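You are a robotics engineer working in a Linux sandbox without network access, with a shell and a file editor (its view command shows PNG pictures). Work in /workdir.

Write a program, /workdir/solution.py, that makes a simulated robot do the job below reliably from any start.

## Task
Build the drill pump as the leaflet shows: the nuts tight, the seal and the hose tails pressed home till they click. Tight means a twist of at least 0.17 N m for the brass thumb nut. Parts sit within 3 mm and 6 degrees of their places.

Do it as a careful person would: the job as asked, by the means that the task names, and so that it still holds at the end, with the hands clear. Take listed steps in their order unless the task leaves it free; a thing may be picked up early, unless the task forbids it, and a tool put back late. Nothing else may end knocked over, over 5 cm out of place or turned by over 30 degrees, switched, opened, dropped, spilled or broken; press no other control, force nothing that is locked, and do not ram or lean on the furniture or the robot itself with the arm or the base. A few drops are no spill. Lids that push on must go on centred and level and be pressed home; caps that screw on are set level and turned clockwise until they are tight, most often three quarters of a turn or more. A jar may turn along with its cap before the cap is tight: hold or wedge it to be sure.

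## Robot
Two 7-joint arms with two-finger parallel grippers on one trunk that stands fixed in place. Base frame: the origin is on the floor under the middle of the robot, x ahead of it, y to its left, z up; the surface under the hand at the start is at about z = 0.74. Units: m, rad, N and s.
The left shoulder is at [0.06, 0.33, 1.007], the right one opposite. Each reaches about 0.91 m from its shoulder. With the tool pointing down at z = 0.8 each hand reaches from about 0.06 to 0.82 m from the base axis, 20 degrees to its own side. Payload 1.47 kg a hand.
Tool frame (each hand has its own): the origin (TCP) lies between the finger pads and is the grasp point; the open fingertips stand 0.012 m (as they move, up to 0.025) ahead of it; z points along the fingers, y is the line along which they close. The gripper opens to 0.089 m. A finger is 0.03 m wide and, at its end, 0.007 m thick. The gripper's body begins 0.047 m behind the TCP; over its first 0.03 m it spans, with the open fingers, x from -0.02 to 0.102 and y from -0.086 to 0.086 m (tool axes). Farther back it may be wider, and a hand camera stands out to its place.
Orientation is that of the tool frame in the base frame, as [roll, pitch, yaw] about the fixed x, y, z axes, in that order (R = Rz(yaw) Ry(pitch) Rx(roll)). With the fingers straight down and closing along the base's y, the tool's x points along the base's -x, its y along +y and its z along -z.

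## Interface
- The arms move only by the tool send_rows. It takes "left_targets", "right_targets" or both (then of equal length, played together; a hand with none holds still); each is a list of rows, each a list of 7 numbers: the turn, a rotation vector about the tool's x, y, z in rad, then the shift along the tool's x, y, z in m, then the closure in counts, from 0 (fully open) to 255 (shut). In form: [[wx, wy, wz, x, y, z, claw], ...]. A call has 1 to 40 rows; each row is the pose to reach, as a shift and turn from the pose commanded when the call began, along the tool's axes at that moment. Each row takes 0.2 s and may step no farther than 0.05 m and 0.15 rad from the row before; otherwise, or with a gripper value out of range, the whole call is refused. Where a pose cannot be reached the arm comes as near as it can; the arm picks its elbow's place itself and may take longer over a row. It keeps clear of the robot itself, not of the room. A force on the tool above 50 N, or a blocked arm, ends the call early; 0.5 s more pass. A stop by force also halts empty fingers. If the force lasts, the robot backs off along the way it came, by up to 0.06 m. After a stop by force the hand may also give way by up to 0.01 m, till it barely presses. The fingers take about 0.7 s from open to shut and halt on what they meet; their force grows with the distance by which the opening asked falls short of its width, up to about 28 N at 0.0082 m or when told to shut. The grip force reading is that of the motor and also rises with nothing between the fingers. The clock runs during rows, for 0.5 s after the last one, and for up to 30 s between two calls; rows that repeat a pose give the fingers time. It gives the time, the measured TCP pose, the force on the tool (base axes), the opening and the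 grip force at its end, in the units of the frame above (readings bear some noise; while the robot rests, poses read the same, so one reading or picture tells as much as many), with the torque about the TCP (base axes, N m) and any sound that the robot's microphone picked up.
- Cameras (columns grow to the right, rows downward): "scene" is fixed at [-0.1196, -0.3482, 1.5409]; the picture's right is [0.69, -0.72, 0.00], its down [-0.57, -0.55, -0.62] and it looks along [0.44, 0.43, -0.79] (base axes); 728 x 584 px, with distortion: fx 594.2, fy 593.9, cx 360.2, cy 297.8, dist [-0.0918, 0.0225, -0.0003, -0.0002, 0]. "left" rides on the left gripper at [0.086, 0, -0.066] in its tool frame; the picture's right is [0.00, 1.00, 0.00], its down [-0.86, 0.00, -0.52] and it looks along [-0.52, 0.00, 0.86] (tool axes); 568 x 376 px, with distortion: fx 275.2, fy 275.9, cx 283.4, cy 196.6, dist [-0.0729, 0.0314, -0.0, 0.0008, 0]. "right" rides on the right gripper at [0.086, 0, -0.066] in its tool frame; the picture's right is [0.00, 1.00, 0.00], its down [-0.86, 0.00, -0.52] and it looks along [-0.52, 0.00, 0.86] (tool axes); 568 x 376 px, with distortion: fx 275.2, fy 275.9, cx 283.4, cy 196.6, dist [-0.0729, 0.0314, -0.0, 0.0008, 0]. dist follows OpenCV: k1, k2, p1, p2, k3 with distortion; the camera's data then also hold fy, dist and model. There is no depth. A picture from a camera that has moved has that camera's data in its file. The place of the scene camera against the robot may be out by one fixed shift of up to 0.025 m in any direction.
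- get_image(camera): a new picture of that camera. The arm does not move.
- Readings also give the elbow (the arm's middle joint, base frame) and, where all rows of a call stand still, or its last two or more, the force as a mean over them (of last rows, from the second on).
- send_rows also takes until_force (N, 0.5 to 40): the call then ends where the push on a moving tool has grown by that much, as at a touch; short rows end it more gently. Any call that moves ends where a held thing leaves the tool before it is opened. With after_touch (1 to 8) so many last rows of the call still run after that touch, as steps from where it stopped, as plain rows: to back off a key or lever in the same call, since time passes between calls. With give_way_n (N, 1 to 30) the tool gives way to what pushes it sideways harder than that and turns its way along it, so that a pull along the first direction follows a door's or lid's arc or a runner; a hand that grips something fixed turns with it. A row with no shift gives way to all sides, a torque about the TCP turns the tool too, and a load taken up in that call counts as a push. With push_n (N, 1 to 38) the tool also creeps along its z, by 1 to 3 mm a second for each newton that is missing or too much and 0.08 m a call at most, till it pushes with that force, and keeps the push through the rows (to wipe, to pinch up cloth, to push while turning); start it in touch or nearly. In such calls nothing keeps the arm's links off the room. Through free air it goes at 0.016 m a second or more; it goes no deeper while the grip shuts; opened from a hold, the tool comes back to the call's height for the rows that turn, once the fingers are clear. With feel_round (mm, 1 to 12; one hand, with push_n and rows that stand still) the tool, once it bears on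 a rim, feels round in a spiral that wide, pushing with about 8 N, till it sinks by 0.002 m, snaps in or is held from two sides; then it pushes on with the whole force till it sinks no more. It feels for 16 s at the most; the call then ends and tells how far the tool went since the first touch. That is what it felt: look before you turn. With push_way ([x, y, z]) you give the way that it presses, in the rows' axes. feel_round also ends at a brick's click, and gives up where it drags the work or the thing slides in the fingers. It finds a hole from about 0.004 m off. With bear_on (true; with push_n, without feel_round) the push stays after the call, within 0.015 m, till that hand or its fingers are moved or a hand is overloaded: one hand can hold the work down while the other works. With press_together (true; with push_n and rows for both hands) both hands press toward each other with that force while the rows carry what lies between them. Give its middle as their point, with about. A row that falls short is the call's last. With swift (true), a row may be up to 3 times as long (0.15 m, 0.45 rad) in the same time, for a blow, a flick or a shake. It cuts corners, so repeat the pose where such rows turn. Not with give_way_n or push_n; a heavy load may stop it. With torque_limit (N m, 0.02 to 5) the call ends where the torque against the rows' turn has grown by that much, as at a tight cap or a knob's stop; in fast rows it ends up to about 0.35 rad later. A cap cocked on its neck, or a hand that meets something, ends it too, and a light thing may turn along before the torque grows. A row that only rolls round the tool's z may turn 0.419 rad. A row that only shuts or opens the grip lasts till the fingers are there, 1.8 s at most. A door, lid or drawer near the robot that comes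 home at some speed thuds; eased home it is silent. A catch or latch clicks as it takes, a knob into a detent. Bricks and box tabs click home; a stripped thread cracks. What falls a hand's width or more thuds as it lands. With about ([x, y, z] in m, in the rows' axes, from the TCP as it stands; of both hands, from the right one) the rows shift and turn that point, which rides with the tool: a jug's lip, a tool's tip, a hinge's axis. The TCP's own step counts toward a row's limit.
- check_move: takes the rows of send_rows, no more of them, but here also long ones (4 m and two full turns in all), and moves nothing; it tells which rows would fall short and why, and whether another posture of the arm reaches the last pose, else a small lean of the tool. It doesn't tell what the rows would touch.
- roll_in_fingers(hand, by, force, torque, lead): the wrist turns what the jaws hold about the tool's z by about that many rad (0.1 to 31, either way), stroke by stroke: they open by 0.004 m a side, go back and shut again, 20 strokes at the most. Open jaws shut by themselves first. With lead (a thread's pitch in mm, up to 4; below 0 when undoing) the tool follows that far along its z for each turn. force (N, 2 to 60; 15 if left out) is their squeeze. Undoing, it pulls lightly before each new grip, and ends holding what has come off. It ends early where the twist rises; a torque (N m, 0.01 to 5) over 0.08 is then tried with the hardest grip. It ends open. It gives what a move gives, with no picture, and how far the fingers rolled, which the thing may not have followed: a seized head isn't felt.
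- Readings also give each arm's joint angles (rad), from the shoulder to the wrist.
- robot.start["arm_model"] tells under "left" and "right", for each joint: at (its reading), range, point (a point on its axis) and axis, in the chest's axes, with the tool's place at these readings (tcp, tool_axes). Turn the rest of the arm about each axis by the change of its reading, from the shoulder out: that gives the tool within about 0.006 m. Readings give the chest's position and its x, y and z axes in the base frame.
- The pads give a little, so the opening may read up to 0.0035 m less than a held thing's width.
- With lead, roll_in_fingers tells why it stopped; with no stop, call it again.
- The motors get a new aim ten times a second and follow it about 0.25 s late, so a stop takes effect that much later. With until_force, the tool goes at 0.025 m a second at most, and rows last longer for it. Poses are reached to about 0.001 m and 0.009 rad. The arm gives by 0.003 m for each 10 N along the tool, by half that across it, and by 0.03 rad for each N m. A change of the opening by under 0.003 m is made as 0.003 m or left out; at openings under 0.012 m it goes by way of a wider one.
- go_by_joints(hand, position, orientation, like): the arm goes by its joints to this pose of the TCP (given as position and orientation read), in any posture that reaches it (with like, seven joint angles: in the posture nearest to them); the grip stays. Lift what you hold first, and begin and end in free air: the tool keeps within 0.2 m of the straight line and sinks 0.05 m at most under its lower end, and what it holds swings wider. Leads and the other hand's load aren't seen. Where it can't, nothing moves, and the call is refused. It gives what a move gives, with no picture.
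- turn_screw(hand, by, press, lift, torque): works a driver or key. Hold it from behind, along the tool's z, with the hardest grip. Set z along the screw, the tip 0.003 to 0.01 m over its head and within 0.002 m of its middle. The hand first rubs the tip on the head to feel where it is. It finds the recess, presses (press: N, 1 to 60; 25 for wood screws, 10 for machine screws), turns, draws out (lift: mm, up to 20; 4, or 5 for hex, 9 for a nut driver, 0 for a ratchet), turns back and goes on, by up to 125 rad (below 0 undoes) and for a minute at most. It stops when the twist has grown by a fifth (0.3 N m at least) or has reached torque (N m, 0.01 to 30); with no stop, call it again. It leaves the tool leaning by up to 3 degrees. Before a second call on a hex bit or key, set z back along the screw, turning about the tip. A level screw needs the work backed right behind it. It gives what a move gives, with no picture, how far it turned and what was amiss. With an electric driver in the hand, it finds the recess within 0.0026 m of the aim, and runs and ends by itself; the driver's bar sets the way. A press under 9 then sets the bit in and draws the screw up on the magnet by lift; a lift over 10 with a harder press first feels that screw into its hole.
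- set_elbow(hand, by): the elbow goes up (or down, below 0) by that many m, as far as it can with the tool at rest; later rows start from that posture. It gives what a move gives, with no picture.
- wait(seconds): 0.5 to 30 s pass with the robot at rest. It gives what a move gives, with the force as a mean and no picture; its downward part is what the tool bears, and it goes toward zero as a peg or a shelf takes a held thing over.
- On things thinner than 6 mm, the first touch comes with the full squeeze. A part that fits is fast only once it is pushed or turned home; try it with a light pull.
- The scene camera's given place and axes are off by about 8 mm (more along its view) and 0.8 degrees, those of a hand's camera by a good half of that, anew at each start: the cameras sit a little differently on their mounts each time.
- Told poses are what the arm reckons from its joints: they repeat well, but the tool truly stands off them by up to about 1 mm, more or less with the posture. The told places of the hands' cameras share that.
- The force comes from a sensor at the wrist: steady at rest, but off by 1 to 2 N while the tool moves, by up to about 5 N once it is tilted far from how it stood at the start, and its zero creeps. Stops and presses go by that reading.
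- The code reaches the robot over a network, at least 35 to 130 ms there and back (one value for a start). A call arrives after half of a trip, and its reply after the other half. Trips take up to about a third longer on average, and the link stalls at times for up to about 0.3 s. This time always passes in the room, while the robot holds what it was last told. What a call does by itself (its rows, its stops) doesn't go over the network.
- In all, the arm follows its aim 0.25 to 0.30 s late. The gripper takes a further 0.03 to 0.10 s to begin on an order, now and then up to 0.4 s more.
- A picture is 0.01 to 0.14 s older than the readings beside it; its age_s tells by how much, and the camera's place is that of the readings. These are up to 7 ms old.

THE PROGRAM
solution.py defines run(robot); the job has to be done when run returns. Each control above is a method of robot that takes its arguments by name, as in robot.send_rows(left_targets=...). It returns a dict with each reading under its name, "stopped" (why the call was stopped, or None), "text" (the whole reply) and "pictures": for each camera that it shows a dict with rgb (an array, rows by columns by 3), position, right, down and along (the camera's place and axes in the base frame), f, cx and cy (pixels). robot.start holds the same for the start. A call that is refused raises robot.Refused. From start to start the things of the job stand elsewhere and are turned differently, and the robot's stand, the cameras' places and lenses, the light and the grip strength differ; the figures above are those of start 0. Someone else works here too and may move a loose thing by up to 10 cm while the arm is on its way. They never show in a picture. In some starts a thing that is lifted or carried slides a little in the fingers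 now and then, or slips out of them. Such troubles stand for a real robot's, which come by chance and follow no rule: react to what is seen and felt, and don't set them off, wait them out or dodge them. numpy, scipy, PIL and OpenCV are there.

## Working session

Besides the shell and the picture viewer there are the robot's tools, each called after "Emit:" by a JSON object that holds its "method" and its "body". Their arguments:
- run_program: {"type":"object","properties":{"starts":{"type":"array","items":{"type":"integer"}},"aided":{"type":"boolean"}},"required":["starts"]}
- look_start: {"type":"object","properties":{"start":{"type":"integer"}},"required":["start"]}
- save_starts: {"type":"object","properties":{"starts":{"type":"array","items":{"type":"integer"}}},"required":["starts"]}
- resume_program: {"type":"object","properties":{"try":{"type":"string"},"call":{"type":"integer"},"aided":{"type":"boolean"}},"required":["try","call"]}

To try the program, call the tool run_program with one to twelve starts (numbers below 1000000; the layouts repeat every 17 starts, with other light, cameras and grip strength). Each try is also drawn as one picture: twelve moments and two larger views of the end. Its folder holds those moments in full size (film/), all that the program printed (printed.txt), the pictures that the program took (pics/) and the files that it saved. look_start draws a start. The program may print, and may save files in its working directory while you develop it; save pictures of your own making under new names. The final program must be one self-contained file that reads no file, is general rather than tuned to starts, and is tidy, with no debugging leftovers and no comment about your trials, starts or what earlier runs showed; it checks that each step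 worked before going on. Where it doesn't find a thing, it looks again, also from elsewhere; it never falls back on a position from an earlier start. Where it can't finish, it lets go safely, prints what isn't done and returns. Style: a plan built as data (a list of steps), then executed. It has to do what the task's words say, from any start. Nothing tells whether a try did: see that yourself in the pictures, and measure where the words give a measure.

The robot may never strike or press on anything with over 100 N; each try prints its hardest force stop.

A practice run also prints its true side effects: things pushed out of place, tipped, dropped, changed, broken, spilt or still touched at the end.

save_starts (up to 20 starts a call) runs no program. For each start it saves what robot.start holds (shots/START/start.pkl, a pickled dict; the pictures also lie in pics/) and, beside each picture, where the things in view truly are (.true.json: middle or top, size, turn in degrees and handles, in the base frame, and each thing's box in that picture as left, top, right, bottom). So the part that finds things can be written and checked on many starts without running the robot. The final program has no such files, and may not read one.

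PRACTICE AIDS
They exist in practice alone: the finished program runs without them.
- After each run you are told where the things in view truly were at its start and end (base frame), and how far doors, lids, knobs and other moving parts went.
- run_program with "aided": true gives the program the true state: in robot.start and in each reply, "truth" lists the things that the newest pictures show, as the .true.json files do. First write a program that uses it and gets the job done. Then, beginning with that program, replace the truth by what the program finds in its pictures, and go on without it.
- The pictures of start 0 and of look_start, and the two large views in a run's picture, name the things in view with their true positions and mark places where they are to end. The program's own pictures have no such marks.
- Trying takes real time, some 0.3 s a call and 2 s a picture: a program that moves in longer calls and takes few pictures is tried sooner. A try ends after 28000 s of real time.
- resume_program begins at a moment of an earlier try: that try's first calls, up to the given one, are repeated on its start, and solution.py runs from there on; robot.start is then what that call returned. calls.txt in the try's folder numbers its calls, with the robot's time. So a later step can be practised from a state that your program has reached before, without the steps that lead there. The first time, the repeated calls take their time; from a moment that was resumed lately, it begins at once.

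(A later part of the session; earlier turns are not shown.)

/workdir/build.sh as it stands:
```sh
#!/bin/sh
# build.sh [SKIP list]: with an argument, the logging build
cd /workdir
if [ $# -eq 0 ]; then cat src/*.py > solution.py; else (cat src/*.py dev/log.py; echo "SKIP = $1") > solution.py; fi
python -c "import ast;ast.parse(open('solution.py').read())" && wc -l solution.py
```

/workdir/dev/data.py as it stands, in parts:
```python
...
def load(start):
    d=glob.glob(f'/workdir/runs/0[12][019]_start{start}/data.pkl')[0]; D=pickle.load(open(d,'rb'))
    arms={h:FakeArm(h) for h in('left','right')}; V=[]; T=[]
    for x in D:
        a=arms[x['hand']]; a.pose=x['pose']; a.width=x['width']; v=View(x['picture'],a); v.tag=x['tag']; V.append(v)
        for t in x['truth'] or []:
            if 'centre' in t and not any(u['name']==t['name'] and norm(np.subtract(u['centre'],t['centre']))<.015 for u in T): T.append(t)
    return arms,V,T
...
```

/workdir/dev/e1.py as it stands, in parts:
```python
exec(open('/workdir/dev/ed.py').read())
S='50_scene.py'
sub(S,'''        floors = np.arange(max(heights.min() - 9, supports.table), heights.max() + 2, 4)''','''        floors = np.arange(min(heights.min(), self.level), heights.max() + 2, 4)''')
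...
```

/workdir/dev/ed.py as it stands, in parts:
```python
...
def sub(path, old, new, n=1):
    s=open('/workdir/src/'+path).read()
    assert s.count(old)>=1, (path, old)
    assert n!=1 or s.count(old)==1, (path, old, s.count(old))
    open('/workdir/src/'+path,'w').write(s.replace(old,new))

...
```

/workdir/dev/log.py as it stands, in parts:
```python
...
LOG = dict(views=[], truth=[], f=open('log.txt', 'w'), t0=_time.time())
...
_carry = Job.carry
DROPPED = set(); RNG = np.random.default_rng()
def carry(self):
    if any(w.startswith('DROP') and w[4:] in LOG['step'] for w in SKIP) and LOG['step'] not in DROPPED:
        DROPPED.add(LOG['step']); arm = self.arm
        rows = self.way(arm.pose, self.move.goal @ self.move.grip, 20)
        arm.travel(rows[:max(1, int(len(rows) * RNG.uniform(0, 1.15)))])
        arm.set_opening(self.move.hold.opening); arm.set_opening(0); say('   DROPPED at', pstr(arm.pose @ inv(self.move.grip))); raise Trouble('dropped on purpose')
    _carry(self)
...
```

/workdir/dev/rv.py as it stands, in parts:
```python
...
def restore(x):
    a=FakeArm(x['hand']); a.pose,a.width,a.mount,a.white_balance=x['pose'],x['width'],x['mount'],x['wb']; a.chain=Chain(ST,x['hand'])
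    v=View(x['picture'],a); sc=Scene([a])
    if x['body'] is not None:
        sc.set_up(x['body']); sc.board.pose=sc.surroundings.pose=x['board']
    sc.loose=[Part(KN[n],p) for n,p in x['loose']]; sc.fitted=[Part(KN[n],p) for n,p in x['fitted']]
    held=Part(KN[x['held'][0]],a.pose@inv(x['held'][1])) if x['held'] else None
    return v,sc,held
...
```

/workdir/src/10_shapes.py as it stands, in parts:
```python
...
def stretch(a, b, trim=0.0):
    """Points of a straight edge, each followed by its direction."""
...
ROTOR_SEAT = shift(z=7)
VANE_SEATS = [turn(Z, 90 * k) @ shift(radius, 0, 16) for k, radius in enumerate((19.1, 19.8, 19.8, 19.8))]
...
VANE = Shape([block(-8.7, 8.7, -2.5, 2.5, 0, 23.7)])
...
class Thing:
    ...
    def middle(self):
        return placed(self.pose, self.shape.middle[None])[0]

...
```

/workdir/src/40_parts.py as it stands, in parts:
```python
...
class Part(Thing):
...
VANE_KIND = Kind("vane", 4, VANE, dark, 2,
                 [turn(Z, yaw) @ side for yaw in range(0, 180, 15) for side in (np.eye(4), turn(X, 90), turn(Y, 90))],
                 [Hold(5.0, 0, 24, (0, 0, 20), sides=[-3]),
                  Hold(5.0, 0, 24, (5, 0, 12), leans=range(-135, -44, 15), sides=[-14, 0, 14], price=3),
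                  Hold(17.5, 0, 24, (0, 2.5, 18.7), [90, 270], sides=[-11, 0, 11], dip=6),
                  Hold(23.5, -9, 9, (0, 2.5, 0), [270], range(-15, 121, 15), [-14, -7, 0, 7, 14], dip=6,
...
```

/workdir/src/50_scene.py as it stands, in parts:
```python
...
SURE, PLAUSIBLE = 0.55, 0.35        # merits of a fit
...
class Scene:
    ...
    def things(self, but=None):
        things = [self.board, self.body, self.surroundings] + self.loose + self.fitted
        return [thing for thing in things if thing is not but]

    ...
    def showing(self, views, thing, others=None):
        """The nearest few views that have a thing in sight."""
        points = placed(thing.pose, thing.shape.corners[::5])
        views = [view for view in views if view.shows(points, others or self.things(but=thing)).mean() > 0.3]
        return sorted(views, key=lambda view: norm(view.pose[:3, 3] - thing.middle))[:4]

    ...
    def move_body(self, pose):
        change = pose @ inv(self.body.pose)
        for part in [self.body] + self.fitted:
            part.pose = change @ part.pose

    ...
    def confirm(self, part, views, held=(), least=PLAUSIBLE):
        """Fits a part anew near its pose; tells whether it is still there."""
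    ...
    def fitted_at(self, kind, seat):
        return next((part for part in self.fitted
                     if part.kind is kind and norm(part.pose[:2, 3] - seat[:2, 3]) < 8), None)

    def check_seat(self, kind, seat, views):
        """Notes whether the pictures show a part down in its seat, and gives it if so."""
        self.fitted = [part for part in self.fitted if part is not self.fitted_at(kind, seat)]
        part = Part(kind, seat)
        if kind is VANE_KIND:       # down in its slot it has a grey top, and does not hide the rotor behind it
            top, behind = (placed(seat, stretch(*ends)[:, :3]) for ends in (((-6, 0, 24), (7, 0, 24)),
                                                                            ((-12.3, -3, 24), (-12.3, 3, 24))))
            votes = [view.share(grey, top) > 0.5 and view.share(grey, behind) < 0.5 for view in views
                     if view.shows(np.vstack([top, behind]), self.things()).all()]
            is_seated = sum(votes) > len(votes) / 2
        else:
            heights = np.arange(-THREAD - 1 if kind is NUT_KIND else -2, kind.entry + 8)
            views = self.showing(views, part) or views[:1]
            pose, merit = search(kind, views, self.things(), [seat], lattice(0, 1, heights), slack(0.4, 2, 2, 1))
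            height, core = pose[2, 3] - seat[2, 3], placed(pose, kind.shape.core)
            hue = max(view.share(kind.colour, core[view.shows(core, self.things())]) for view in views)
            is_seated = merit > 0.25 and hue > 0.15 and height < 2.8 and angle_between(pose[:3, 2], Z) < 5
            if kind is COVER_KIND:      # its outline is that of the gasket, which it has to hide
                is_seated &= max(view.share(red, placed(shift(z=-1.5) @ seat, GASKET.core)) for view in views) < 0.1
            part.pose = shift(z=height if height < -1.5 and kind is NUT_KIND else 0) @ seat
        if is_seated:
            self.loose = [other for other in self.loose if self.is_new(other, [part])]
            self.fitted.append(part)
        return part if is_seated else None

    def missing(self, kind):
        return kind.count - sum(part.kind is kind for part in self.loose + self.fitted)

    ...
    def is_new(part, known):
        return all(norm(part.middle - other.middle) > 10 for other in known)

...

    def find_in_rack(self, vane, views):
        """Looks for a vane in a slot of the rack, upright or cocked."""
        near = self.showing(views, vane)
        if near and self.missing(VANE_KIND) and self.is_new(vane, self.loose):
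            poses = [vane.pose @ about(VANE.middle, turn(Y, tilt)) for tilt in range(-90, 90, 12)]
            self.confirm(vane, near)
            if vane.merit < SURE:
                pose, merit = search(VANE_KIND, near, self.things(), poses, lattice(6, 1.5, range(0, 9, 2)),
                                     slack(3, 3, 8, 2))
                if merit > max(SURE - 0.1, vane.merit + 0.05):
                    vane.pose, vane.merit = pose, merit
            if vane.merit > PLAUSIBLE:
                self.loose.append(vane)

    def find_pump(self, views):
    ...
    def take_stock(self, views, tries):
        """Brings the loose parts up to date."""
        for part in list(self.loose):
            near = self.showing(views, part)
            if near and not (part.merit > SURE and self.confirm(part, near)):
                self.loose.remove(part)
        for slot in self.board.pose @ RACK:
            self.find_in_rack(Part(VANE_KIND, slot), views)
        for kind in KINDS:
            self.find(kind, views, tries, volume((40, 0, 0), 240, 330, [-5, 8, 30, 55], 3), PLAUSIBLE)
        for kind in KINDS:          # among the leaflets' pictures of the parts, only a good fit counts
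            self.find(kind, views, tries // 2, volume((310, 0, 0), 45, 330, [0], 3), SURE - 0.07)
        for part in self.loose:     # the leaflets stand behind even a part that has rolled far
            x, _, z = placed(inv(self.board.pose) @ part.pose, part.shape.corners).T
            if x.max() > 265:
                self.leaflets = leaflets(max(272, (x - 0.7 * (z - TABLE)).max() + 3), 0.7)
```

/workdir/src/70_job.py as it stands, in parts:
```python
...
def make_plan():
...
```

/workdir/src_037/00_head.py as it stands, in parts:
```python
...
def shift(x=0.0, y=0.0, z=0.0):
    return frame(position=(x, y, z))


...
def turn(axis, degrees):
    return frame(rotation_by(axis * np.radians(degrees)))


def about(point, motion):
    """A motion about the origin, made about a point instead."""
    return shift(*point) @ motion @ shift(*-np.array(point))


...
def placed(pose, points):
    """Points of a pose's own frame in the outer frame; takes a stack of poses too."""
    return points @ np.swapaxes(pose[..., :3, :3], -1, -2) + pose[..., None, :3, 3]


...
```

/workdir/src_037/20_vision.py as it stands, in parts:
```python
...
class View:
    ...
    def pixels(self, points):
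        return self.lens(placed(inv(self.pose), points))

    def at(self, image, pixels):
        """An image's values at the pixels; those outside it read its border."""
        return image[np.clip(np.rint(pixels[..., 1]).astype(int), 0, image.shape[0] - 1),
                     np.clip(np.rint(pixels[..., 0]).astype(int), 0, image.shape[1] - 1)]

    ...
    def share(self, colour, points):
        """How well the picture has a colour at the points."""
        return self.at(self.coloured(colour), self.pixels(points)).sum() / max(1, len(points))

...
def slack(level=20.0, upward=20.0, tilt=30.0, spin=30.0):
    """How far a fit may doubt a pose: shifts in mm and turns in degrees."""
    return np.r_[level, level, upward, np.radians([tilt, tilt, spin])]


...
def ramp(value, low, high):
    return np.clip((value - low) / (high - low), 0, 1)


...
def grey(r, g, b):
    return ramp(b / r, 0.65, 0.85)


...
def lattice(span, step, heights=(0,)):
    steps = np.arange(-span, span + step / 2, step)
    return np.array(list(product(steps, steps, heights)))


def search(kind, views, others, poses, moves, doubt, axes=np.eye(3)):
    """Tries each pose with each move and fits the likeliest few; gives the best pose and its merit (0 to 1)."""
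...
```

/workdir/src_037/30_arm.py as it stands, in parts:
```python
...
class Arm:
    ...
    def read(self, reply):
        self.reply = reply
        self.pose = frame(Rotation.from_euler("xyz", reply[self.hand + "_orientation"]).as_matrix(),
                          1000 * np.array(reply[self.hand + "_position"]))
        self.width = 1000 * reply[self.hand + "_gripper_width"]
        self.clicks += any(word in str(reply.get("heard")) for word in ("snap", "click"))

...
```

```bash
cd /workdir; cat > dev/t_vote2.py <<'E'
exec(open('/workdir/dev/rv.py').read().split("if __name__")[0])
PLAN={s.words:s for s in make_plan()}; out=[]
for d in sorted(sum((glob.glob(f'/workdir/runs/{r}_start*') for r in sys.argv[1:]),[])):
    L=pickle.load(open(d+'/views.pkl','rb'))
    for k,x in enumerate(L[:-1]):
        if 'vane' in (x['step'] or '') and x['tag']=='put_in' and not x['held']:
            v,sc,_=restore(x); sc.move_body(L[k+1]['body']); rot=L[k+1]['fitted'][0][1]
            seat=rot@inv(ROTOR_SEAT)@PLAN[x['step']].seat; mid=Part(VANE_KIND,seat).middle
            dd=min([norm(1000*np.array(t['centre'])-mid) for t in x['truth'] if 'vane' in t['name']],default=99)
            top,behind=(placed(seat,stretch(*e)[:,:3]) for e in(((-6,0,24),(7,0,24)),((-12.3,-3,24),(-12.3,3,24))))
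            c=np.median(v.at(v.image,v.pixels(top))*v.arm.white_balance+4,0)
            out.append((dd<4,round(float(c[2]/c[0]),2),round(float(c[2])),round(float(v.share(grey,behind)),2),d[-11:],k,round(float(dd))))
T=[o for o in out if o[0]]; print(len(T),'b/r',sorted(o[1] for o in T)[:6],'b',sorted(o[2] for o in T)[:8],'behind',sorted(o[3] for o in T)[-6:]); print([o[1:] for o in out if not o[0]])
E
OMP_NUM_THREADS=1 python dev/t_vote2.py 02[5-9] 03[0-3] 038
```

```text
Traceback (most recent call last):
  File "/workdir/dev/t_vote2.py", line 4, in <module>
    L=pickle.load(open(d+'/views.pkl','rb'))
                  ~~~~^^^^^^^^^^^^^^^^^^^^^
FileNotFoundError: [Errno 2] No such file or directory: '/workdir/runs/030_start44/views.pkl'
```

```bash
cd /workdir; sed -i "s#glob.glob(f'/workdir/runs/{r}_start\*') for r#[p[:-10] for p in glob.glob(f'/workdir/runs/{r}_start*/views.pkl')] for r#" dev/t_vote2.py; OMP_NUM_THREADS=1 python dev/t_vote2.py '02[5-9]' '03[0-3]' 038
```

```text
204 b/r [0.45, 0.64, 0.65, 0.8, 0.81, 0.81] b [22, 29, 30, 31, 33, 34, 34, 34] behind [0.0, 0.0, 0.0, 0.0, 0.0, 0.0]
[(0.56, 73, 0.0, '025_start14', 34, 18), (0.91, 66, 0.0, '026_start13', 25, 4), (0.87, 32, 0.0, '/029_start3', 58, 4)]
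```

```bash
cd /workdir; python - <<'E'
exec(open('/workdir/dev/ed.py').read())
sub('20_vision.py','return ramp(b / r, 0.65, 0.85)','return ramp(b / r, 0.5, 0.7) * ramp(b, 12, 24)')
sub('50_scene.py','''    def find_in_rack(self, vane, views):
        """Looks for a vane in a slot of the rack, upright or cocked."""
        near = self.showing(views, vane)
        if near and self.missing(VANE_KIND) and self.is_new(vane, self.loose):
            poses = [vane.pose @ about(VANE.middle, turn(Y, tilt)) for tilt in range(-90, 90, 12)]
            self.confirm(vane, near)
            if vane.merit < SURE:
                pose, merit = search(VANE_KIND, near, self.things(), poses, lattice(6, 1.5, range(0, 9, 2)),
                                     slack(3, 3, 8, 2))
                if merit > max(SURE - 0.1, vane.merit + 0.05):
                    vane.pose, vane.merit = pose, merit
            if vane.merit > PLAUSIBLE:
                self.loose.append(vane)
''','''    def find_in_slot(self, vane, views, is_in_rack):
        """Looks for a vane that sticks out of a slot of the rack or the rotor, upright or cocked."""
        near, lowest = self.showing(views, vane), vane.middle[2] - 2
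        if near and self.missing(VANE_KIND) and self.is_new(vane, self.loose):
            poses = [vane.pose @ about(VANE.middle, turn(Y, tilt)) for tilt in range(-90, 90, 12)]
            if is_in_rack:
                self.confirm(vane, near)
            if vane.merit < SURE:
                pose, merit = search(VANE_KIND, near, self.things(), poses, lattice(6, 1.5, range(0, 9, 2)),
                                     slack(3, 3, 8, 2))
                if merit > max(SURE - 0.1, vane.merit + 0.05):
                    vane.pose, vane.merit = pose, merit
            if vane.merit > PLAUSIBLE and (is_in_rack or vane.middle[2] > lowest):
                self.loose.append(vane)
''')
sub('50_scene.py','''            self.find_in_rack(Part(VANE_KIND, slot), views)
''','''            self.find_in_slot(Part(VANE_KIND, slot), views, is_in_rack=True)
        for seat in self.fitted[0].pose @ inv(ROTOR_SEAT) @ VANE_SEATS if self.fitted else ():
            if not self.fitted_at(VANE_KIND, seat):
                self.find_in_slot(Part(VANE_KIND, shift(z=15) @ seat), views, is_in_rack=False)
''')
E
./build.sh; export OMP_NUM_THREADS=1; python dev/t_vote.py /tmp/v1.pkl 038_start8{1,2,4,5} & python dev/t_vote.py /tmp/v2.pkl 038_start8{6,7,8} 038_start90; wait; python - <<'E'
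import pickle,numpy as np
o=pickle.load(open('/tmp/v1.pkl','rb'))+pickle.load(open('/tmp/v2.pkl','rb'))
for st in('in','empty','near'):
    v=np.sort([np.mean((x[4][:,1]>.5)&(x[4][:,2]<.5)) for x in o if x[3]==st and len(x[4])]); print('   ',st,len(v),np.round(v[:8],2),np.round(v[-6:],2))
E
sed -n 30,50p dev/t_find.py
```

```text
1786 solution.py
    in 51 [0.33 0.5  0.5  0.5  0.62 0.62 0.62 0.62] [1. 1. 1. 1. 1. 1.]
    empty 82 [0. 0. 0. 0. 0. 0. 0. 0.] [0.   0.   0.   0.   0.   0.75]
    near 15 [0. 0. 0. 0. 0. 0. 0. 0.] [0.   0.   0.12 0.17 0.29 0.29]
        d=norm(1000*np.array(t['centre'])-c); tilt=angle_between(p.pose[:3,2],Z)
        if d>(10 if p.kind in(COVER_KIND,GASKET_KIND) else 4.5) or abs(tilt-t['tilt'])>10: line+=f" [{p.kind.name[-5:]} d{d:.0f} tilt{tilt:.0f}/{t['tilt']} m{p.merit:.2f}]"
    return line+''.join(' MISSING '+k.name for k in KINDS if sc.missing(k))
if sys.argv[0].endswith('t_find.py'):
  for run in sorted(sum((glob.glob('/workdir/runs/'+a+'*') for a in sys.argv[1:]),[])):
    L=logged(run.split('/')[-1])
    for ns in surveys(L)[:int(os.environ.get('N',3))]:
        r=rebuild(L,ns)
        if r is None: continue
        sc,V,T=r; t0=time.time(); sc.find_pump(V); sc.take_stock(V,12)
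        print(run[-11:],ns[0],report(sc,T),'%.0fs'%(time.time()-t0),flush=True)
```

```bash
cd /workdir; sed -i 's|is_seated = sum(votes) > len(votes) / 2|is_seated = sum(votes) > 0.4 * len(votes)|' src/50_scene.py; ./build.sh; export OMP_NUM_THREADS=1; N=6 python dev/t_find.py 038_start81 038_start83 > /tmp/o1 & N=6 python dev/t_find.py 038_start89 038_start84 > /tmp/o2; wait; cat /tmp/o1 /tmp/o2
```

```text
1786 solution.py
038_start81 0  21s
038_start81 12  21s
038_start81 26  [vane d3 tilt45/135 m0.48] 19s
038_start81 44  [vane d1 tilt61/124 m0.51] 23s
038_start81 62  [vane d1 tilt54/126 m0.63] 21s
038_start81 80  [vane d1 tilt57/124 m0.53] 22s
038_start83 0  23s
038_start83 13  19s
038_start83 23  17s
038_start83 33  12s
038_start83 43  13s
038_start83 53  16s
038_start84 0  18s
038_start84 12  16s
038_start84 26  MISSING vane 27s
038_start84 44  [vane d350 tilt88/0 m0.46] 23s
038_start84 62  [vane d85 tilt91/0 m0.37] 24s
038_start84 77  [vane d334 tilt82/0 m0.49] 28s
038_start89 0  22s
038_start89 12  [seal d635 tilt36/0 m0.42] 24s
038_start89 22  [seal d626 tilt87/0 m0.46] 21s
038_start89 34  20s
038_start89 44  [seal d603 tilt29/0 m0.43] 18s
038_start89 56  21s
```

```bash
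cd /workdir; python - <<'E'
s=open('/workdir/dev/log.py').read()
s=s.replace("DROPPED = set();","DROPPED = [];").replace("if any(w.startswith('DROP') and w[4:] in LOG['step'] for w in SKIP) and LOG['step'] not in DROPPED:\n        DROPPED.add(","if sum(w.startswith('DROP') and w[4:] in LOG['step'] for w in SKIP) > DROPPED.count(LOG['step']):\n        DROPPED.append(")
open('/workdir/dev/log.py','w').write(s)
E
./build.sh "['DROProtor','DROProtor','DROProtor','vane','gasket','cover','nut','seal','tail']"
```

```text
1912 solution.py
```

Emit:
{"method": "run_program", "body": {"starts": [83,89,91,92,93,94,95,96], "aided": true}}

```text
start 83: the program ran to its end; ended at 233 s after 107 calls; force stops 0; side effects: none; picture: runs/039_start83/film.png
truly, at the start (base frame, m): pump rotor middle [0.581, -0.131, 0.782], turned 13.0 degrees; pump vane middle [0.29, 0.22, 0.764], turned 0.0 degrees; pump vane middle [0.29, 0.175, 0.764], turned 0.0 degrees; pump vane middle [0.29, 0.13, 0.764], turned 0.0 degrees; pump vane middle [0.29, 0.085, 0.764], turned 0.0 degrees; pump gasket middle [0.477, -0.235, 0.763], turned -90.0 degrees; pump cover middle [0.506, 0.145, 0.763], turned 76.0 degrees; brass thumb nut middle [0.255, -0.051, 0.761], turned 151.0 degrees; brass thumb nut middle [0.53, 0.006, 0.761], turned 7.0 degrees; brass thumb nut middle [0.228, -0.18, 0.761], turned -63.0 degrees; shaft seal middle [0.387, 0.245, 0.758], turned 100.0 degrees; hose tail middle [0.528, -0.043, 0.764], turned 35.0 degrees; hose tail middle [0.316, -0.029, 0.764], turned 65.0 degrees; chalk reel middle [0.495, -0.416, 0.794], turned -78.0 degrees; pump body middle [0.426, -0.03, 0.784], turned -90.0 degrees; earplug box middle [0.375, -0.415, 0.791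], turned -98.0 degrees
truly, at the end (base frame, m): pump rotor middle [0.425, -0.03, 0.798], turned -175.0 degrees; pump vane middle [0.29, 0.22, 0.764], turned 0.0 degrees; pump vane middle [0.29, 0.175, 0.764], turned 0.0 degrees; pump vane middle [0.29, 0.13, 0.764], turned 0.0 degrees; pump vane middle [0.29, 0.085, 0.764], turned 0.0 degrees; pump gasket middle [0.477, -0.235, 0.763], turned -90.0 degrees; pump cover middle [0.506, 0.145, 0.763], turned 76.0 degrees; brass thumb nut middle [0.255, -0.051, 0.761], turned 151.0 degrees; brass thumb nut middle [0.53, 0.006, 0.761], turned 7.0 degrees; brass thumb nut middle [0.228, -0.18, 0.761], turned -63.0 degrees; shaft seal middle [0.387, 0.245, 0.758], turned 100.0 degrees; hose tail middle [0.531, -0.048, 0.765], turned -48.0 degrees; hose tail middle [0.314, -0.023, 0.765], turned 106.0 degrees
set the rotor into the body: dropped on purpose
set the rotor into the body: dropped on purpose
The pump is built.
real 355

start 89: the program ran to its end; ended at 150 s after 65 calls; force stops 0; side effects: none; picture: runs/039_start89/film.png
truly, at the start (base frame, m): pump rotor middle [0.532, 0.072, 0.791], turned -107.0 degrees; pump vane middle [0.29, 0.32, 0.764], turned 0.0 degrees; pump vane middle [0.29, 0.275, 0.764], turned 0.0 degrees; pump vane middle [0.29, 0.23, 0.764], turned 0.0 degrees; pump vane middle [0.29, 0.185, 0.764], turned 0.0 degrees; pump gasket middle [0.477, -0.135, 0.763], turned -90.0 degrees; pump cover middle [0.512, 0.269, 0.763], turned -105.0 degrees; brass thumb nut middle [0.554, -0.032, 0.761], turned 151.0 degrees; brass thumb nut middle [0.295, 0.089, 0.761], turned 75.0 degrees; brass thumb nut middle [0.209, -0.157, 0.751], turned 89.0 degrees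; shaft seal middle [0.356, 0.354, 0.758], turned -142.0 degrees; hose tail middle [0.321, -0.039, 0.764], turned 87.0 degrees; hose tail middle [0.385, -0.108, 0.764], turned 36.0 degrees; pump body middle [0.426, 0.07, 0.784], turned -90.0 degrees; pump parts board middle [0.39, 0.07, 0.753], turned -90.0 degrees; earplug box middle [0.375, -0.315, 0.791], turned -98.0 degrees
truly, at the end (base frame, m): pump rotor middle [0.425, 0.071, 0.798], turned 87.0 degrees; pump vane middle [0.29, 0.32, 0.764], turned 0.0 degrees; pump vane middle [0.29, 0.275, 0.764], turned 0.0 degrees; pump vane middle [0.29, 0.23, 0.764], turned 0.0 degrees; pump vane middle [0.29, 0.185, 0.764], turned 0.0 degrees; pump gasket middle [0.477, -0.135, 0.763], turned -90.0 degrees; pump cover middle [0.512, 0.269, 0.763], turned -105.0 degrees; brass thumb nut middle [0.554, -0.032, 0.761], turned 151.0 degrees; brass thumb nut middle [0.295, 0.089, 0.761], turned 75.0 degrees; brass thumb nut middle [0.209, -0.157, 0.751], turned 89.0 degrees; shaft seal middle [0.356, 0.354, 0.758], turned -142.0 degrees; hose tail middle [0.327, -0.039, 0.765], turned -2.0 degrees; hose tail middle [0.384, -0.107, 0.764], turned 125.0 degrees
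set the rotor into the body: dropped on purpose
The pump is built.
real 235

start 91: the program ran to its end; ended at 529 s after 230 calls; force stops 0; side effects: none; picture: runs/039_start91/film.png
truly, at the start (base frame, m): pump rotor middle [0.328, 0.183, 0.791], turned 9.0 degrees; pump vane middle [0.39, 0.27, 0.764], turned 0.0 degrees; pump vane middle [0.39, 0.225, 0.764], turned 0.0 degrees; pump vane middle [0.39, 0.18, 0.764], turned 0.0 degrees; pump vane middle [0.39, 0.135, 0.764], turned 0.0 degrees; pump gasket middle [0.577, -0.185, 0.763], turned -90.0 degrees; pump cover middle [0.595, 0.262, 0.763], turned 143.0 degrees; brass thumb nut middle [0.651, -0.025, 0.761], turned 55.0 degrees; brass thumb nut middle [0.348, -0.22, 0.761], turned -90.0 degrees; brass thumb nut middle [0.384, -0.006, 0.761], turned 31.0 degrees; shaft seal middle [0.466, 0.295, 0.758], turned 163.0 degrees; hose tail middle [0.419, -0.076, 0.764], turned 1.0 degrees; hose tail middle [0.358, -0.068, 0.764], turned -116.0 degrees; blue work t-shirt middle [0.549, 0.456, 0.79], its own corners (two of the hem, then the upper outer ends) [[0.506, 0.358, 0.746], [0.525, 0.39, 0.745], [0.589, 0.36, 0.774], [0.574, 0.36, 0.748]], the middle of its top edge [0.57, 0.515, 0.822], 12% lying open; grey laundry tub middle [0.555, 0.46, 0.782], turned -90.0 degrees; pump body middle [0.526, 0.02, 0.784], turned -90.0 degrees
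truly, at the end (base frame, m): pump rotor middle [0.527, 0.019, 0.798], turned -92.0 degrees; pump vane middle [0.39, 0.27, 0.764], turned 0.0 degrees; pump vane middle [0.39, 0.225, 0.764], turned 0.0 degrees; pump vane middle [0.39, 0.18, 0.764], turned 0.0 degrees; pump vane middle [0.39, 0.135, 0.764], turned 0.0 degrees; pump gasket middle [0.577, -0.185, 0.763], turned -90.0 degrees; pump cover middle [0.595, 0.262, 0.763], turned 143.0 degrees; brass thumb nut middle [0.651, -0.025, 0.761], turned 55.0 degrees; brass thumb nut middle [0.348, -0.22, 0.761], turned -90.0 degrees; brass thumb nut middle [0.384, -0.006, 0.761], turned 30.0 degrees; shaft seal middle [0.466, 0.295, 0.758], turned 163.0 degrees; hose tail middle [0.419, -0.07, 0.765], turned 90.0 degrees; hose tail middle [0.364, -0.07, 0.765], turned -28.0 degrees
set the rotor into the body: dropped on purpose
set the rotor into the body: the rotor is hemmed in
set the rotor into the body: the rotor is hemmed in
set the rotor into the body: dropped on purpose
set the rotor into the body: dropped on purpose
The pump is built.
real 843

start 92: the program ran to its end; ended at 212 s after 107 calls; force stops 0; side effects: none; picture: runs/039_start92/film.png
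truly, at the start (base frame, m): pump rotor middle [0.284, 0.138, 0.791], turned 89.0 degrees; pump vane middle [0.34, 0.27, 0.764], turned 0.0 degrees; pump vane middle [0.34, 0.225, 0.764], turned 0.0 degrees; pump vane middle [0.34, 0.18, 0.764], turned 0.0 degrees; pump vane middle [0.34, 0.135, 0.764], turned 0.0 degrees; pump gasket middle [0.527, -0.185, 0.763], turned -90.0 degrees; pump cover middle [0.59, 0.199, 0.763], turned 125.0 degrees; brass thumb nut middle [0.359, 0.1, 0.761], turned -112.0 degrees; brass thumb nut middle [0.281, -0.173, 0.761], turned -2.0 degrees; brass thumb nut middle [0.339, -0.17, 0.761], turned 37.0 degrees; shaft seal middle [0.284, 0.308, 0.755], turned 22.0 degrees; hose tail middle [0.28, -0.064, 0.764], turned 99.0 degrees; hose tail middle [0.312, 0.027, 0.764], turned -80.0 degrees; pump body middle [0.476, 0.02, 0.784], turned -90.0 degrees; blue work t-shirt middle [0.499, 0.456, 0.79], its own corners (two of the hem, then the upper outer ends) [[0.456, 0.358, 0.746], [0.475, 0.39, 0.745], [0.539, 0.36, 0.774], [0.524, 0.36, 0.748]], the middle of its top edge [0.52, 0.515, 0.822], 12% lying open; pump parts board middle [0.44, 0.02, 0.753], turned -90.0 degrees
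truly, at the end (base frame, m): pump rotor middle [0.474, 0.02, 0.798], turned -6.0 degrees; pump vane middle [0.34, 0.27, 0.764], turned 0.0 degrees; pump vane middle [0.34, 0.225, 0.764], turned 0.0 degrees; pump vane middle [0.34, 0.18, 0.764], turned 0.0 degrees; pump vane middle [0.34, 0.135, 0.764], turned 0.0 degrees; pump gasket middle [0.527, -0.185, 0.763], turned -90.0 degrees; pump cover middle [0.59, 0.199, 0.763], turned 125.0 degrees; brass thumb nut middle [0.367, 0.087, 0.763], turned -151.0 degrees; brass thumb nut middle [0.281, -0.173, 0.761], turned -2.0 degrees; brass thumb nut middle [0.339, -0.17, 0.761], turned 37.0 degrees; shaft seal middle [0.284, 0.308, 0.755], turned 22.0 degrees; hose tail middle [0.286, -0.063, 0.765], turned 15.0 degrees; hose tail middle [0.317, 0.028, 0.765], turned 5.0 degrees
set the rotor into the body: dropped on purpose
set the rotor into the body: dropped on purpose
The pump is built.
real 310

start 93: the program ran to its end; ended at 131 s after 65 calls; force stops 0; side effects: none; picture: runs/039_start93/film.png
truly, at the start (base frame, m): pump rotor middle [0.336, -0.012, 0.791], turned 114.0 degrees; pump vane middle [0.39, 0.27, 0.764], turned 0.0 degrees; pump vane middle [0.39, 0.225, 0.764], turned 0.0 degrees; pump vane middle [0.39, 0.18, 0.764], turned 0.0 degrees; pump vane middle [0.39, 0.135, 0.764], turned 0.0 degrees; pump gasket middle [0.577, -0.185, 0.763], turned -90.0 degrees; pump cover middle [0.588, 0.263, 0.763], turned 33.0 degrees; brass thumb nut middle [0.635, 0.0, 0.761], turned -8.0 degrees; brass thumb nut middle [0.428, -0.238, 0.761], turned 20.0 degrees; brass thumb nut middle [0.34, -0.229, 0.761], turned -151.0 degrees; shaft seal middle [0.627, 0.084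, 0.758], turned -20.0 degrees; hose tail middle [0.369, 0.051, 0.765], turned -91.0 degrees; hose tail middle [0.703, -0.188, 0.752], turned 133.0 degrees; earplug box middle [0.475, -0.365, 0.791], turned -98.0 degrees; chalk reel middle [0.595, -0.366, 0.794], turned -78.0 degrees; folded blue work t-shirt middle [0.504, -0.449, 0.769], turned -89.0 degrees
truly, at the end (base frame, m): pump rotor middle [0.525, 0.02, 0.798], turned 86.0 degrees; pump vane middle [0.39, 0.27, 0.764], turned 0.0 degrees; pump vane middle [0.39, 0.225, 0.764], turned 0.0 degrees; pump vane middle [0.39, 0.18, 0.764], turned 0.0 degrees; pump vane middle [0.39, 0.135, 0.764], turned 0.0 degrees; pump gasket middle [0.577, -0.185, 0.763], turned -90.0 degrees; pump cover middle [0.588, 0.263, 0.763], turned 33.0 degrees; brass thumb nut middle [0.635, 0.0, 0.761], turned -8.0 degrees; brass thumb nut middle [0.428, -0.238, 0.761], turned 20.0 degrees; brass thumb nut middle [0.34, -0.229, 0.761], turned -151.0 degrees; shaft seal middle [0.627, 0.084, 0.758], turned -20.0 degrees; hose tail middle [0.369, 0.051, 0.765], turned -91.0 degrees; hose tail middle [0.703, -0.188, 0.752], turned 133.0 degrees
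set the rotor into the body: dropped on purpose
The pump is built.
real 206

start 94: the program ran to its end; ended at 295 s after 153 calls; force stops 0; side effects: none; picture: runs/039_start94/film.png
truly, at the start (base frame, m): pump rotor middle [0.345, 0.131, 0.791], turned 165.0 degrees; pump vane middle [0.29, 0.17, 0.764], turned 0.0 degrees; pump vane middle [0.29, 0.125, 0.764], turned 0.0 degrees; pump vane middle [0.29, 0.08, 0.764], turned 0.0 degrees; pump vane middle [0.29, 0.035, 0.764], turned 0.0 degrees; pump gasket middle [0.477, -0.285, 0.763], turned -90.0 degrees; pump cover middle [0.499, 0.113, 0.763], turned 78.0 degrees; brass thumb nut middle [0.21, -0.254, 0.751], turned 95.0 degrees; brass thumb nut middle [0.52, -0.074, 0.761], turned 4.0 degrees; brass thumb nut middle [0.526, -0.181, 0.761], turned 51.0 degrees; shaft seal middle [0.284, -0.034, 0.758], turned -137.0 degrees; hose tail middle [0.3, -0.141, 0.765], turned -72.0 degrees; hose tail middle [0.292, -0.255, 0.765], turned -23.0 degrees; pump body middle [0.426, -0.08, 0.784], turned -90.0 degrees; pump parts board middle [0.39, -0.08, 0.753], turned -90.0 degrees; blue work t-shirt middle [0.449, 0.357, 0.79], its own corners (two of the hem, then the upper outer ends) [[0.406, 0.258, 0.746], [0.424, 0.29, 0.745], [0.489, 0.26, 0.774], [0.474, 0.26, 0.748]], the middle of its top edge [0.47, 0.416, 0.822], 12% lying open
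truly, at the end (base frame, m): pump rotor middle [0.425, -0.08, 0.798], turned 173.0 degrees; pump vane middle [0.29, 0.17, 0.764], turned 0.0 degrees; pump vane middle [0.29, 0.125, 0.764], turned 0.0 degrees; pump vane middle [0.29, 0.08, 0.764], turned 0.0 degrees; pump vane middle [0.29, 0.035, 0.764], turned 0.0 degrees; pump gasket middle [0.477, -0.285, 0.763], turned -90.0 degrees; pump cover middle [0.499, 0.113, 0.763], turned 78.0 degrees; brass thumb nut middle [0.21, -0.254, 0.751], turned 95.0 degrees; brass thumb nut middle [0.52, -0.074, 0.761], turned 4.0 degrees; brass thumb nut middle [0.526, -0.181, 0.761], turned 51.0 degrees; shaft seal middle [0.284, -0.034, 0.758], turned -137.0 degrees; hose tail middle [0.301, -0.141, 0.765], turned -72.0 degrees; hose tail middle [0.292, -0.255, 0.765], turned -23.0 degrees; folded blue work t-shirt middle [0.404, -0.549, 0.769], turned -89.0 degrees
set the rotor into the body: dropped on purpose
set the rotor into the body: dropped on purpose
set the rotor into the body: dropped on purpose
The pump is built.
real 394

start 95: the program ran to its end; ended at 190 s after 90 calls; force stops 0; side effects: none; picture: runs/039_start95/film.png
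truly, at the start (base frame, m): pump rotor middle [0.315, -0.066, 0.791], turned -96.0 degrees; pump vane middle [0.34, 0.22, 0.764], turned 0.0 degrees; pump vane middle [0.34, 0.175, 0.764], turned 0.0 degrees; pump vane middle [0.34, 0.13, 0.764], turned 0.0 degrees; pump vane middle [0.34, 0.085, 0.764], turned 0.0 degrees; pump gasket middle [0.527, -0.235, 0.763], turned -90.0 degrees; pump cover middle [0.598, 0.203, 0.763], turned 12.0 degrees; brass thumb nut middle [0.597, 0.051, 0.761], turned -153.0 degrees; brass thumb nut middle [0.259, -0.259, 0.751], turned 89.0 degrees; brass thumb nut middle [0.351, -0.222, 0.761], turned -118.0 degrees; shaft seal middle [0.276, 0.065, 0.758], turned -177.0 degrees; hose tail middle [0.341, 0.011, 0.764], turned -9.0 degrees; hose tail middle [0.6, -0.106, 0.764], turned -111.0 degrees; earplug box middle [0.425, -0.415, 0.791], turned -98.0 degrees; pump body middle [0.476, -0.03, 0.784], turned -90.0 degrees; chalk reel middle [0.545, -0.416, 0.794], turned -78.0 degrees
truly, at the end (base frame, m): pump rotor middle [0.475, -0.03, 0.798], turned -174.0 degrees; pump vane middle [0.34, 0.22, 0.764], turned 0.0 degrees; pump vane middle [0.34, 0.175, 0.764], turned 0.0 degrees; pump vane middle [0.34, 0.13, 0.764], turned 0.0 degrees; pump vane middle [0.34, 0.085, 0.764], turned 0.0 degrees; pump gasket middle [0.527, -0.235, 0.763], turned -90.0 degrees; pump cover middle [0.598, 0.203, 0.763], turned 12.0 degrees; brass thumb nut middle [0.597, 0.051, 0.761], turned -153.0 degrees; brass thumb nut middle [0.259, -0.259, 0.751], turned 89.0 degrees; brass thumb nut middle [0.351, -0.222, 0.761], turned -118.0 degrees; shaft seal middle [0.276, 0.065, 0.758], turned -177.0 degrees; hose tail middle [0.342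, 0.017, 0.765], turned 80.0 degrees; hose tail middle [0.594, -0.103, 0.765], turned 159.0 degrees
set the rotor into the body: the rotor is not where it was
set the rotor into the body: dropped on purpose
The pump is built.
real 291

start 96: the program ran to its end; ended at 709 s after 263 calls; force stops 0; side effects: vp rotor on the floor; picture: runs/039_start96/film.png
truly, at the start (base frame, m): pump rotor middle [0.525, 0.17, 0.796], turned -90.0 degrees; pump vane middle [0.44, 0.27, 0.764], turned 0.0 degrees; pump vane middle [0.44, 0.225, 0.764], turned 0.0 degrees; pump vane middle [0.44, 0.18, 0.764], turned 0.0 degrees; pump vane middle [0.44, 0.135, 0.764], turned 0.0 degrees; pump gasket middle [0.627, -0.185, 0.763], turned -90.0 degrees; pump cover middle [0.665, 0.229, 0.763], turned 158.0 degrees; brass thumb nut middle [0.413, -0.025, 0.761], turned -21.0 degrees; brass thumb nut middle [0.521, -0.241, 0.761], turned 175.0 degrees; brass thumb nut middle [0.449, -0.198, 0.761], turned 37.0 degrees; shaft seal middle [0.367, 0.223, 0.755], turned -121.0 degrees; hose tail middle [0.432, 0.044, 0.764], turned 98.0 degrees; hose tail middle [0.349, -0.186, 0.752], turned 177.0 degrees; earplug box middle [0.525, -0.365, 0.791], turned -98.0 degrees; blue work t-shirt middle [0.599, 0.457, 0.79], its own corners (two of the hem, then the upper outer ends) [[0.556, 0.358, 0.746], [0.574, 0.39, 0.745], [0.639, 0.36, 0.774], [0.624, 0.36, 0.748]], the middle of its top edge [0.62, 0.516, 0.822], 12% lying open; pump body middle [0.576, 0.02, 0.784], turned -90.0 degrees
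truly, at the end (base frame, m): pump rotor middle [0.434, 0.001, 0.039], turned 13.0 degrees; pump vane middle [0.44, 0.27, 0.764], turned 0.0 degrees; pump vane middle [0.44, 0.225, 0.764], turned 0.0 degrees; pump vane middle [0.44, 0.18, 0.764], turned 0.0 degrees; pump vane middle [0.44, 0.135, 0.764], turned 0.0 degrees; pump gasket middle [0.627, -0.185, 0.763], turned -90.0 degrees; pump cover middle [0.665, 0.229, 0.763], turned 158.0 degrees; brass thumb nut middle [0.413, -0.025, 0.761], turned -21.0 degrees; brass thumb nut middle [0.521, -0.241, 0.761], turned 175.0 degrees; brass thumb nut middle [0.449, -0.198, 0.761], turned 37.0 degrees; shaft seal middle [0.367, 0.223, 0.755], turned -121.0 degrees; hose tail middle [0.438, 0.044, 0.765], turned 9.0 degrees; hose tail middle [0.349, -0.186, 0.752], turned 177.0 degrees
set the rotor into the body: dropped on purpose
set the rotor into the body: dropped on purpose
set the rotor into the body: no loose rotor is in sight
set the rotor into the body: no loose rotor is in sight
set the rotor into the body: no loose rotor is in sight
set the rotor into the body: no loose rotor is in sight
set the rotor into the body: no loose rotor is in sight
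set the rotor into the body: no loose rotor is in sight
set the rotor into the body: no loose rotor is in sight
set the rotor into the body: no loose rotor is in sight
Not done: set the rotor into the body; take the hands away.
real 1099
```

```bash
cd /workdir && ls && wc -l src/* && cat build.sh && ls runs | tail -20
```

```text
base0.py
build.sh
cal0.pkl
d2.py
dev
dump.py
kin0.py
m_body.py
m_parts.py
m_rect.py
m_small.py
meas.py
mont.py
ph0.py
pics
runs
shots
sol_027.py
sol_037.py
solution.py
src
src_027
src_030
src_037
start0
t.py
tA.py
tB.py
tC.py
tD.py
tE.py
tF.py
tG.py
tH.py
unp.py
v
   89 src/00_head.py
  227 src/10_shapes.py
  257 src/20_vision.py
  170 src/30_arm.py
  102 src/40_parts.py
  296 src/50_scene.py
  219 src/60_planner.py
  426 src/70_job.py
 1786 total
#!/bin/sh
# build.sh [SKIP list]: with an argument, the logging build
cd /workdir
if [ $# -eq 0 ]; then cat src/*.py > solution.py; else (cat src/*.py dev/log.py; echo "SKIP = $1") > solution.py; fi
python -c "import ast;ast.parse(open('solution.py').read())" && wc -l solution.py
037_start79
037_start80
038_start81
038_start82
038_start83
038_start84
038_start85
038_start86
038_start87
038_start88
038_start89
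038_start90
039_start83
039_start89
039_start91
039_start92
039_start93
039_start94
039_start95
039_start96
```

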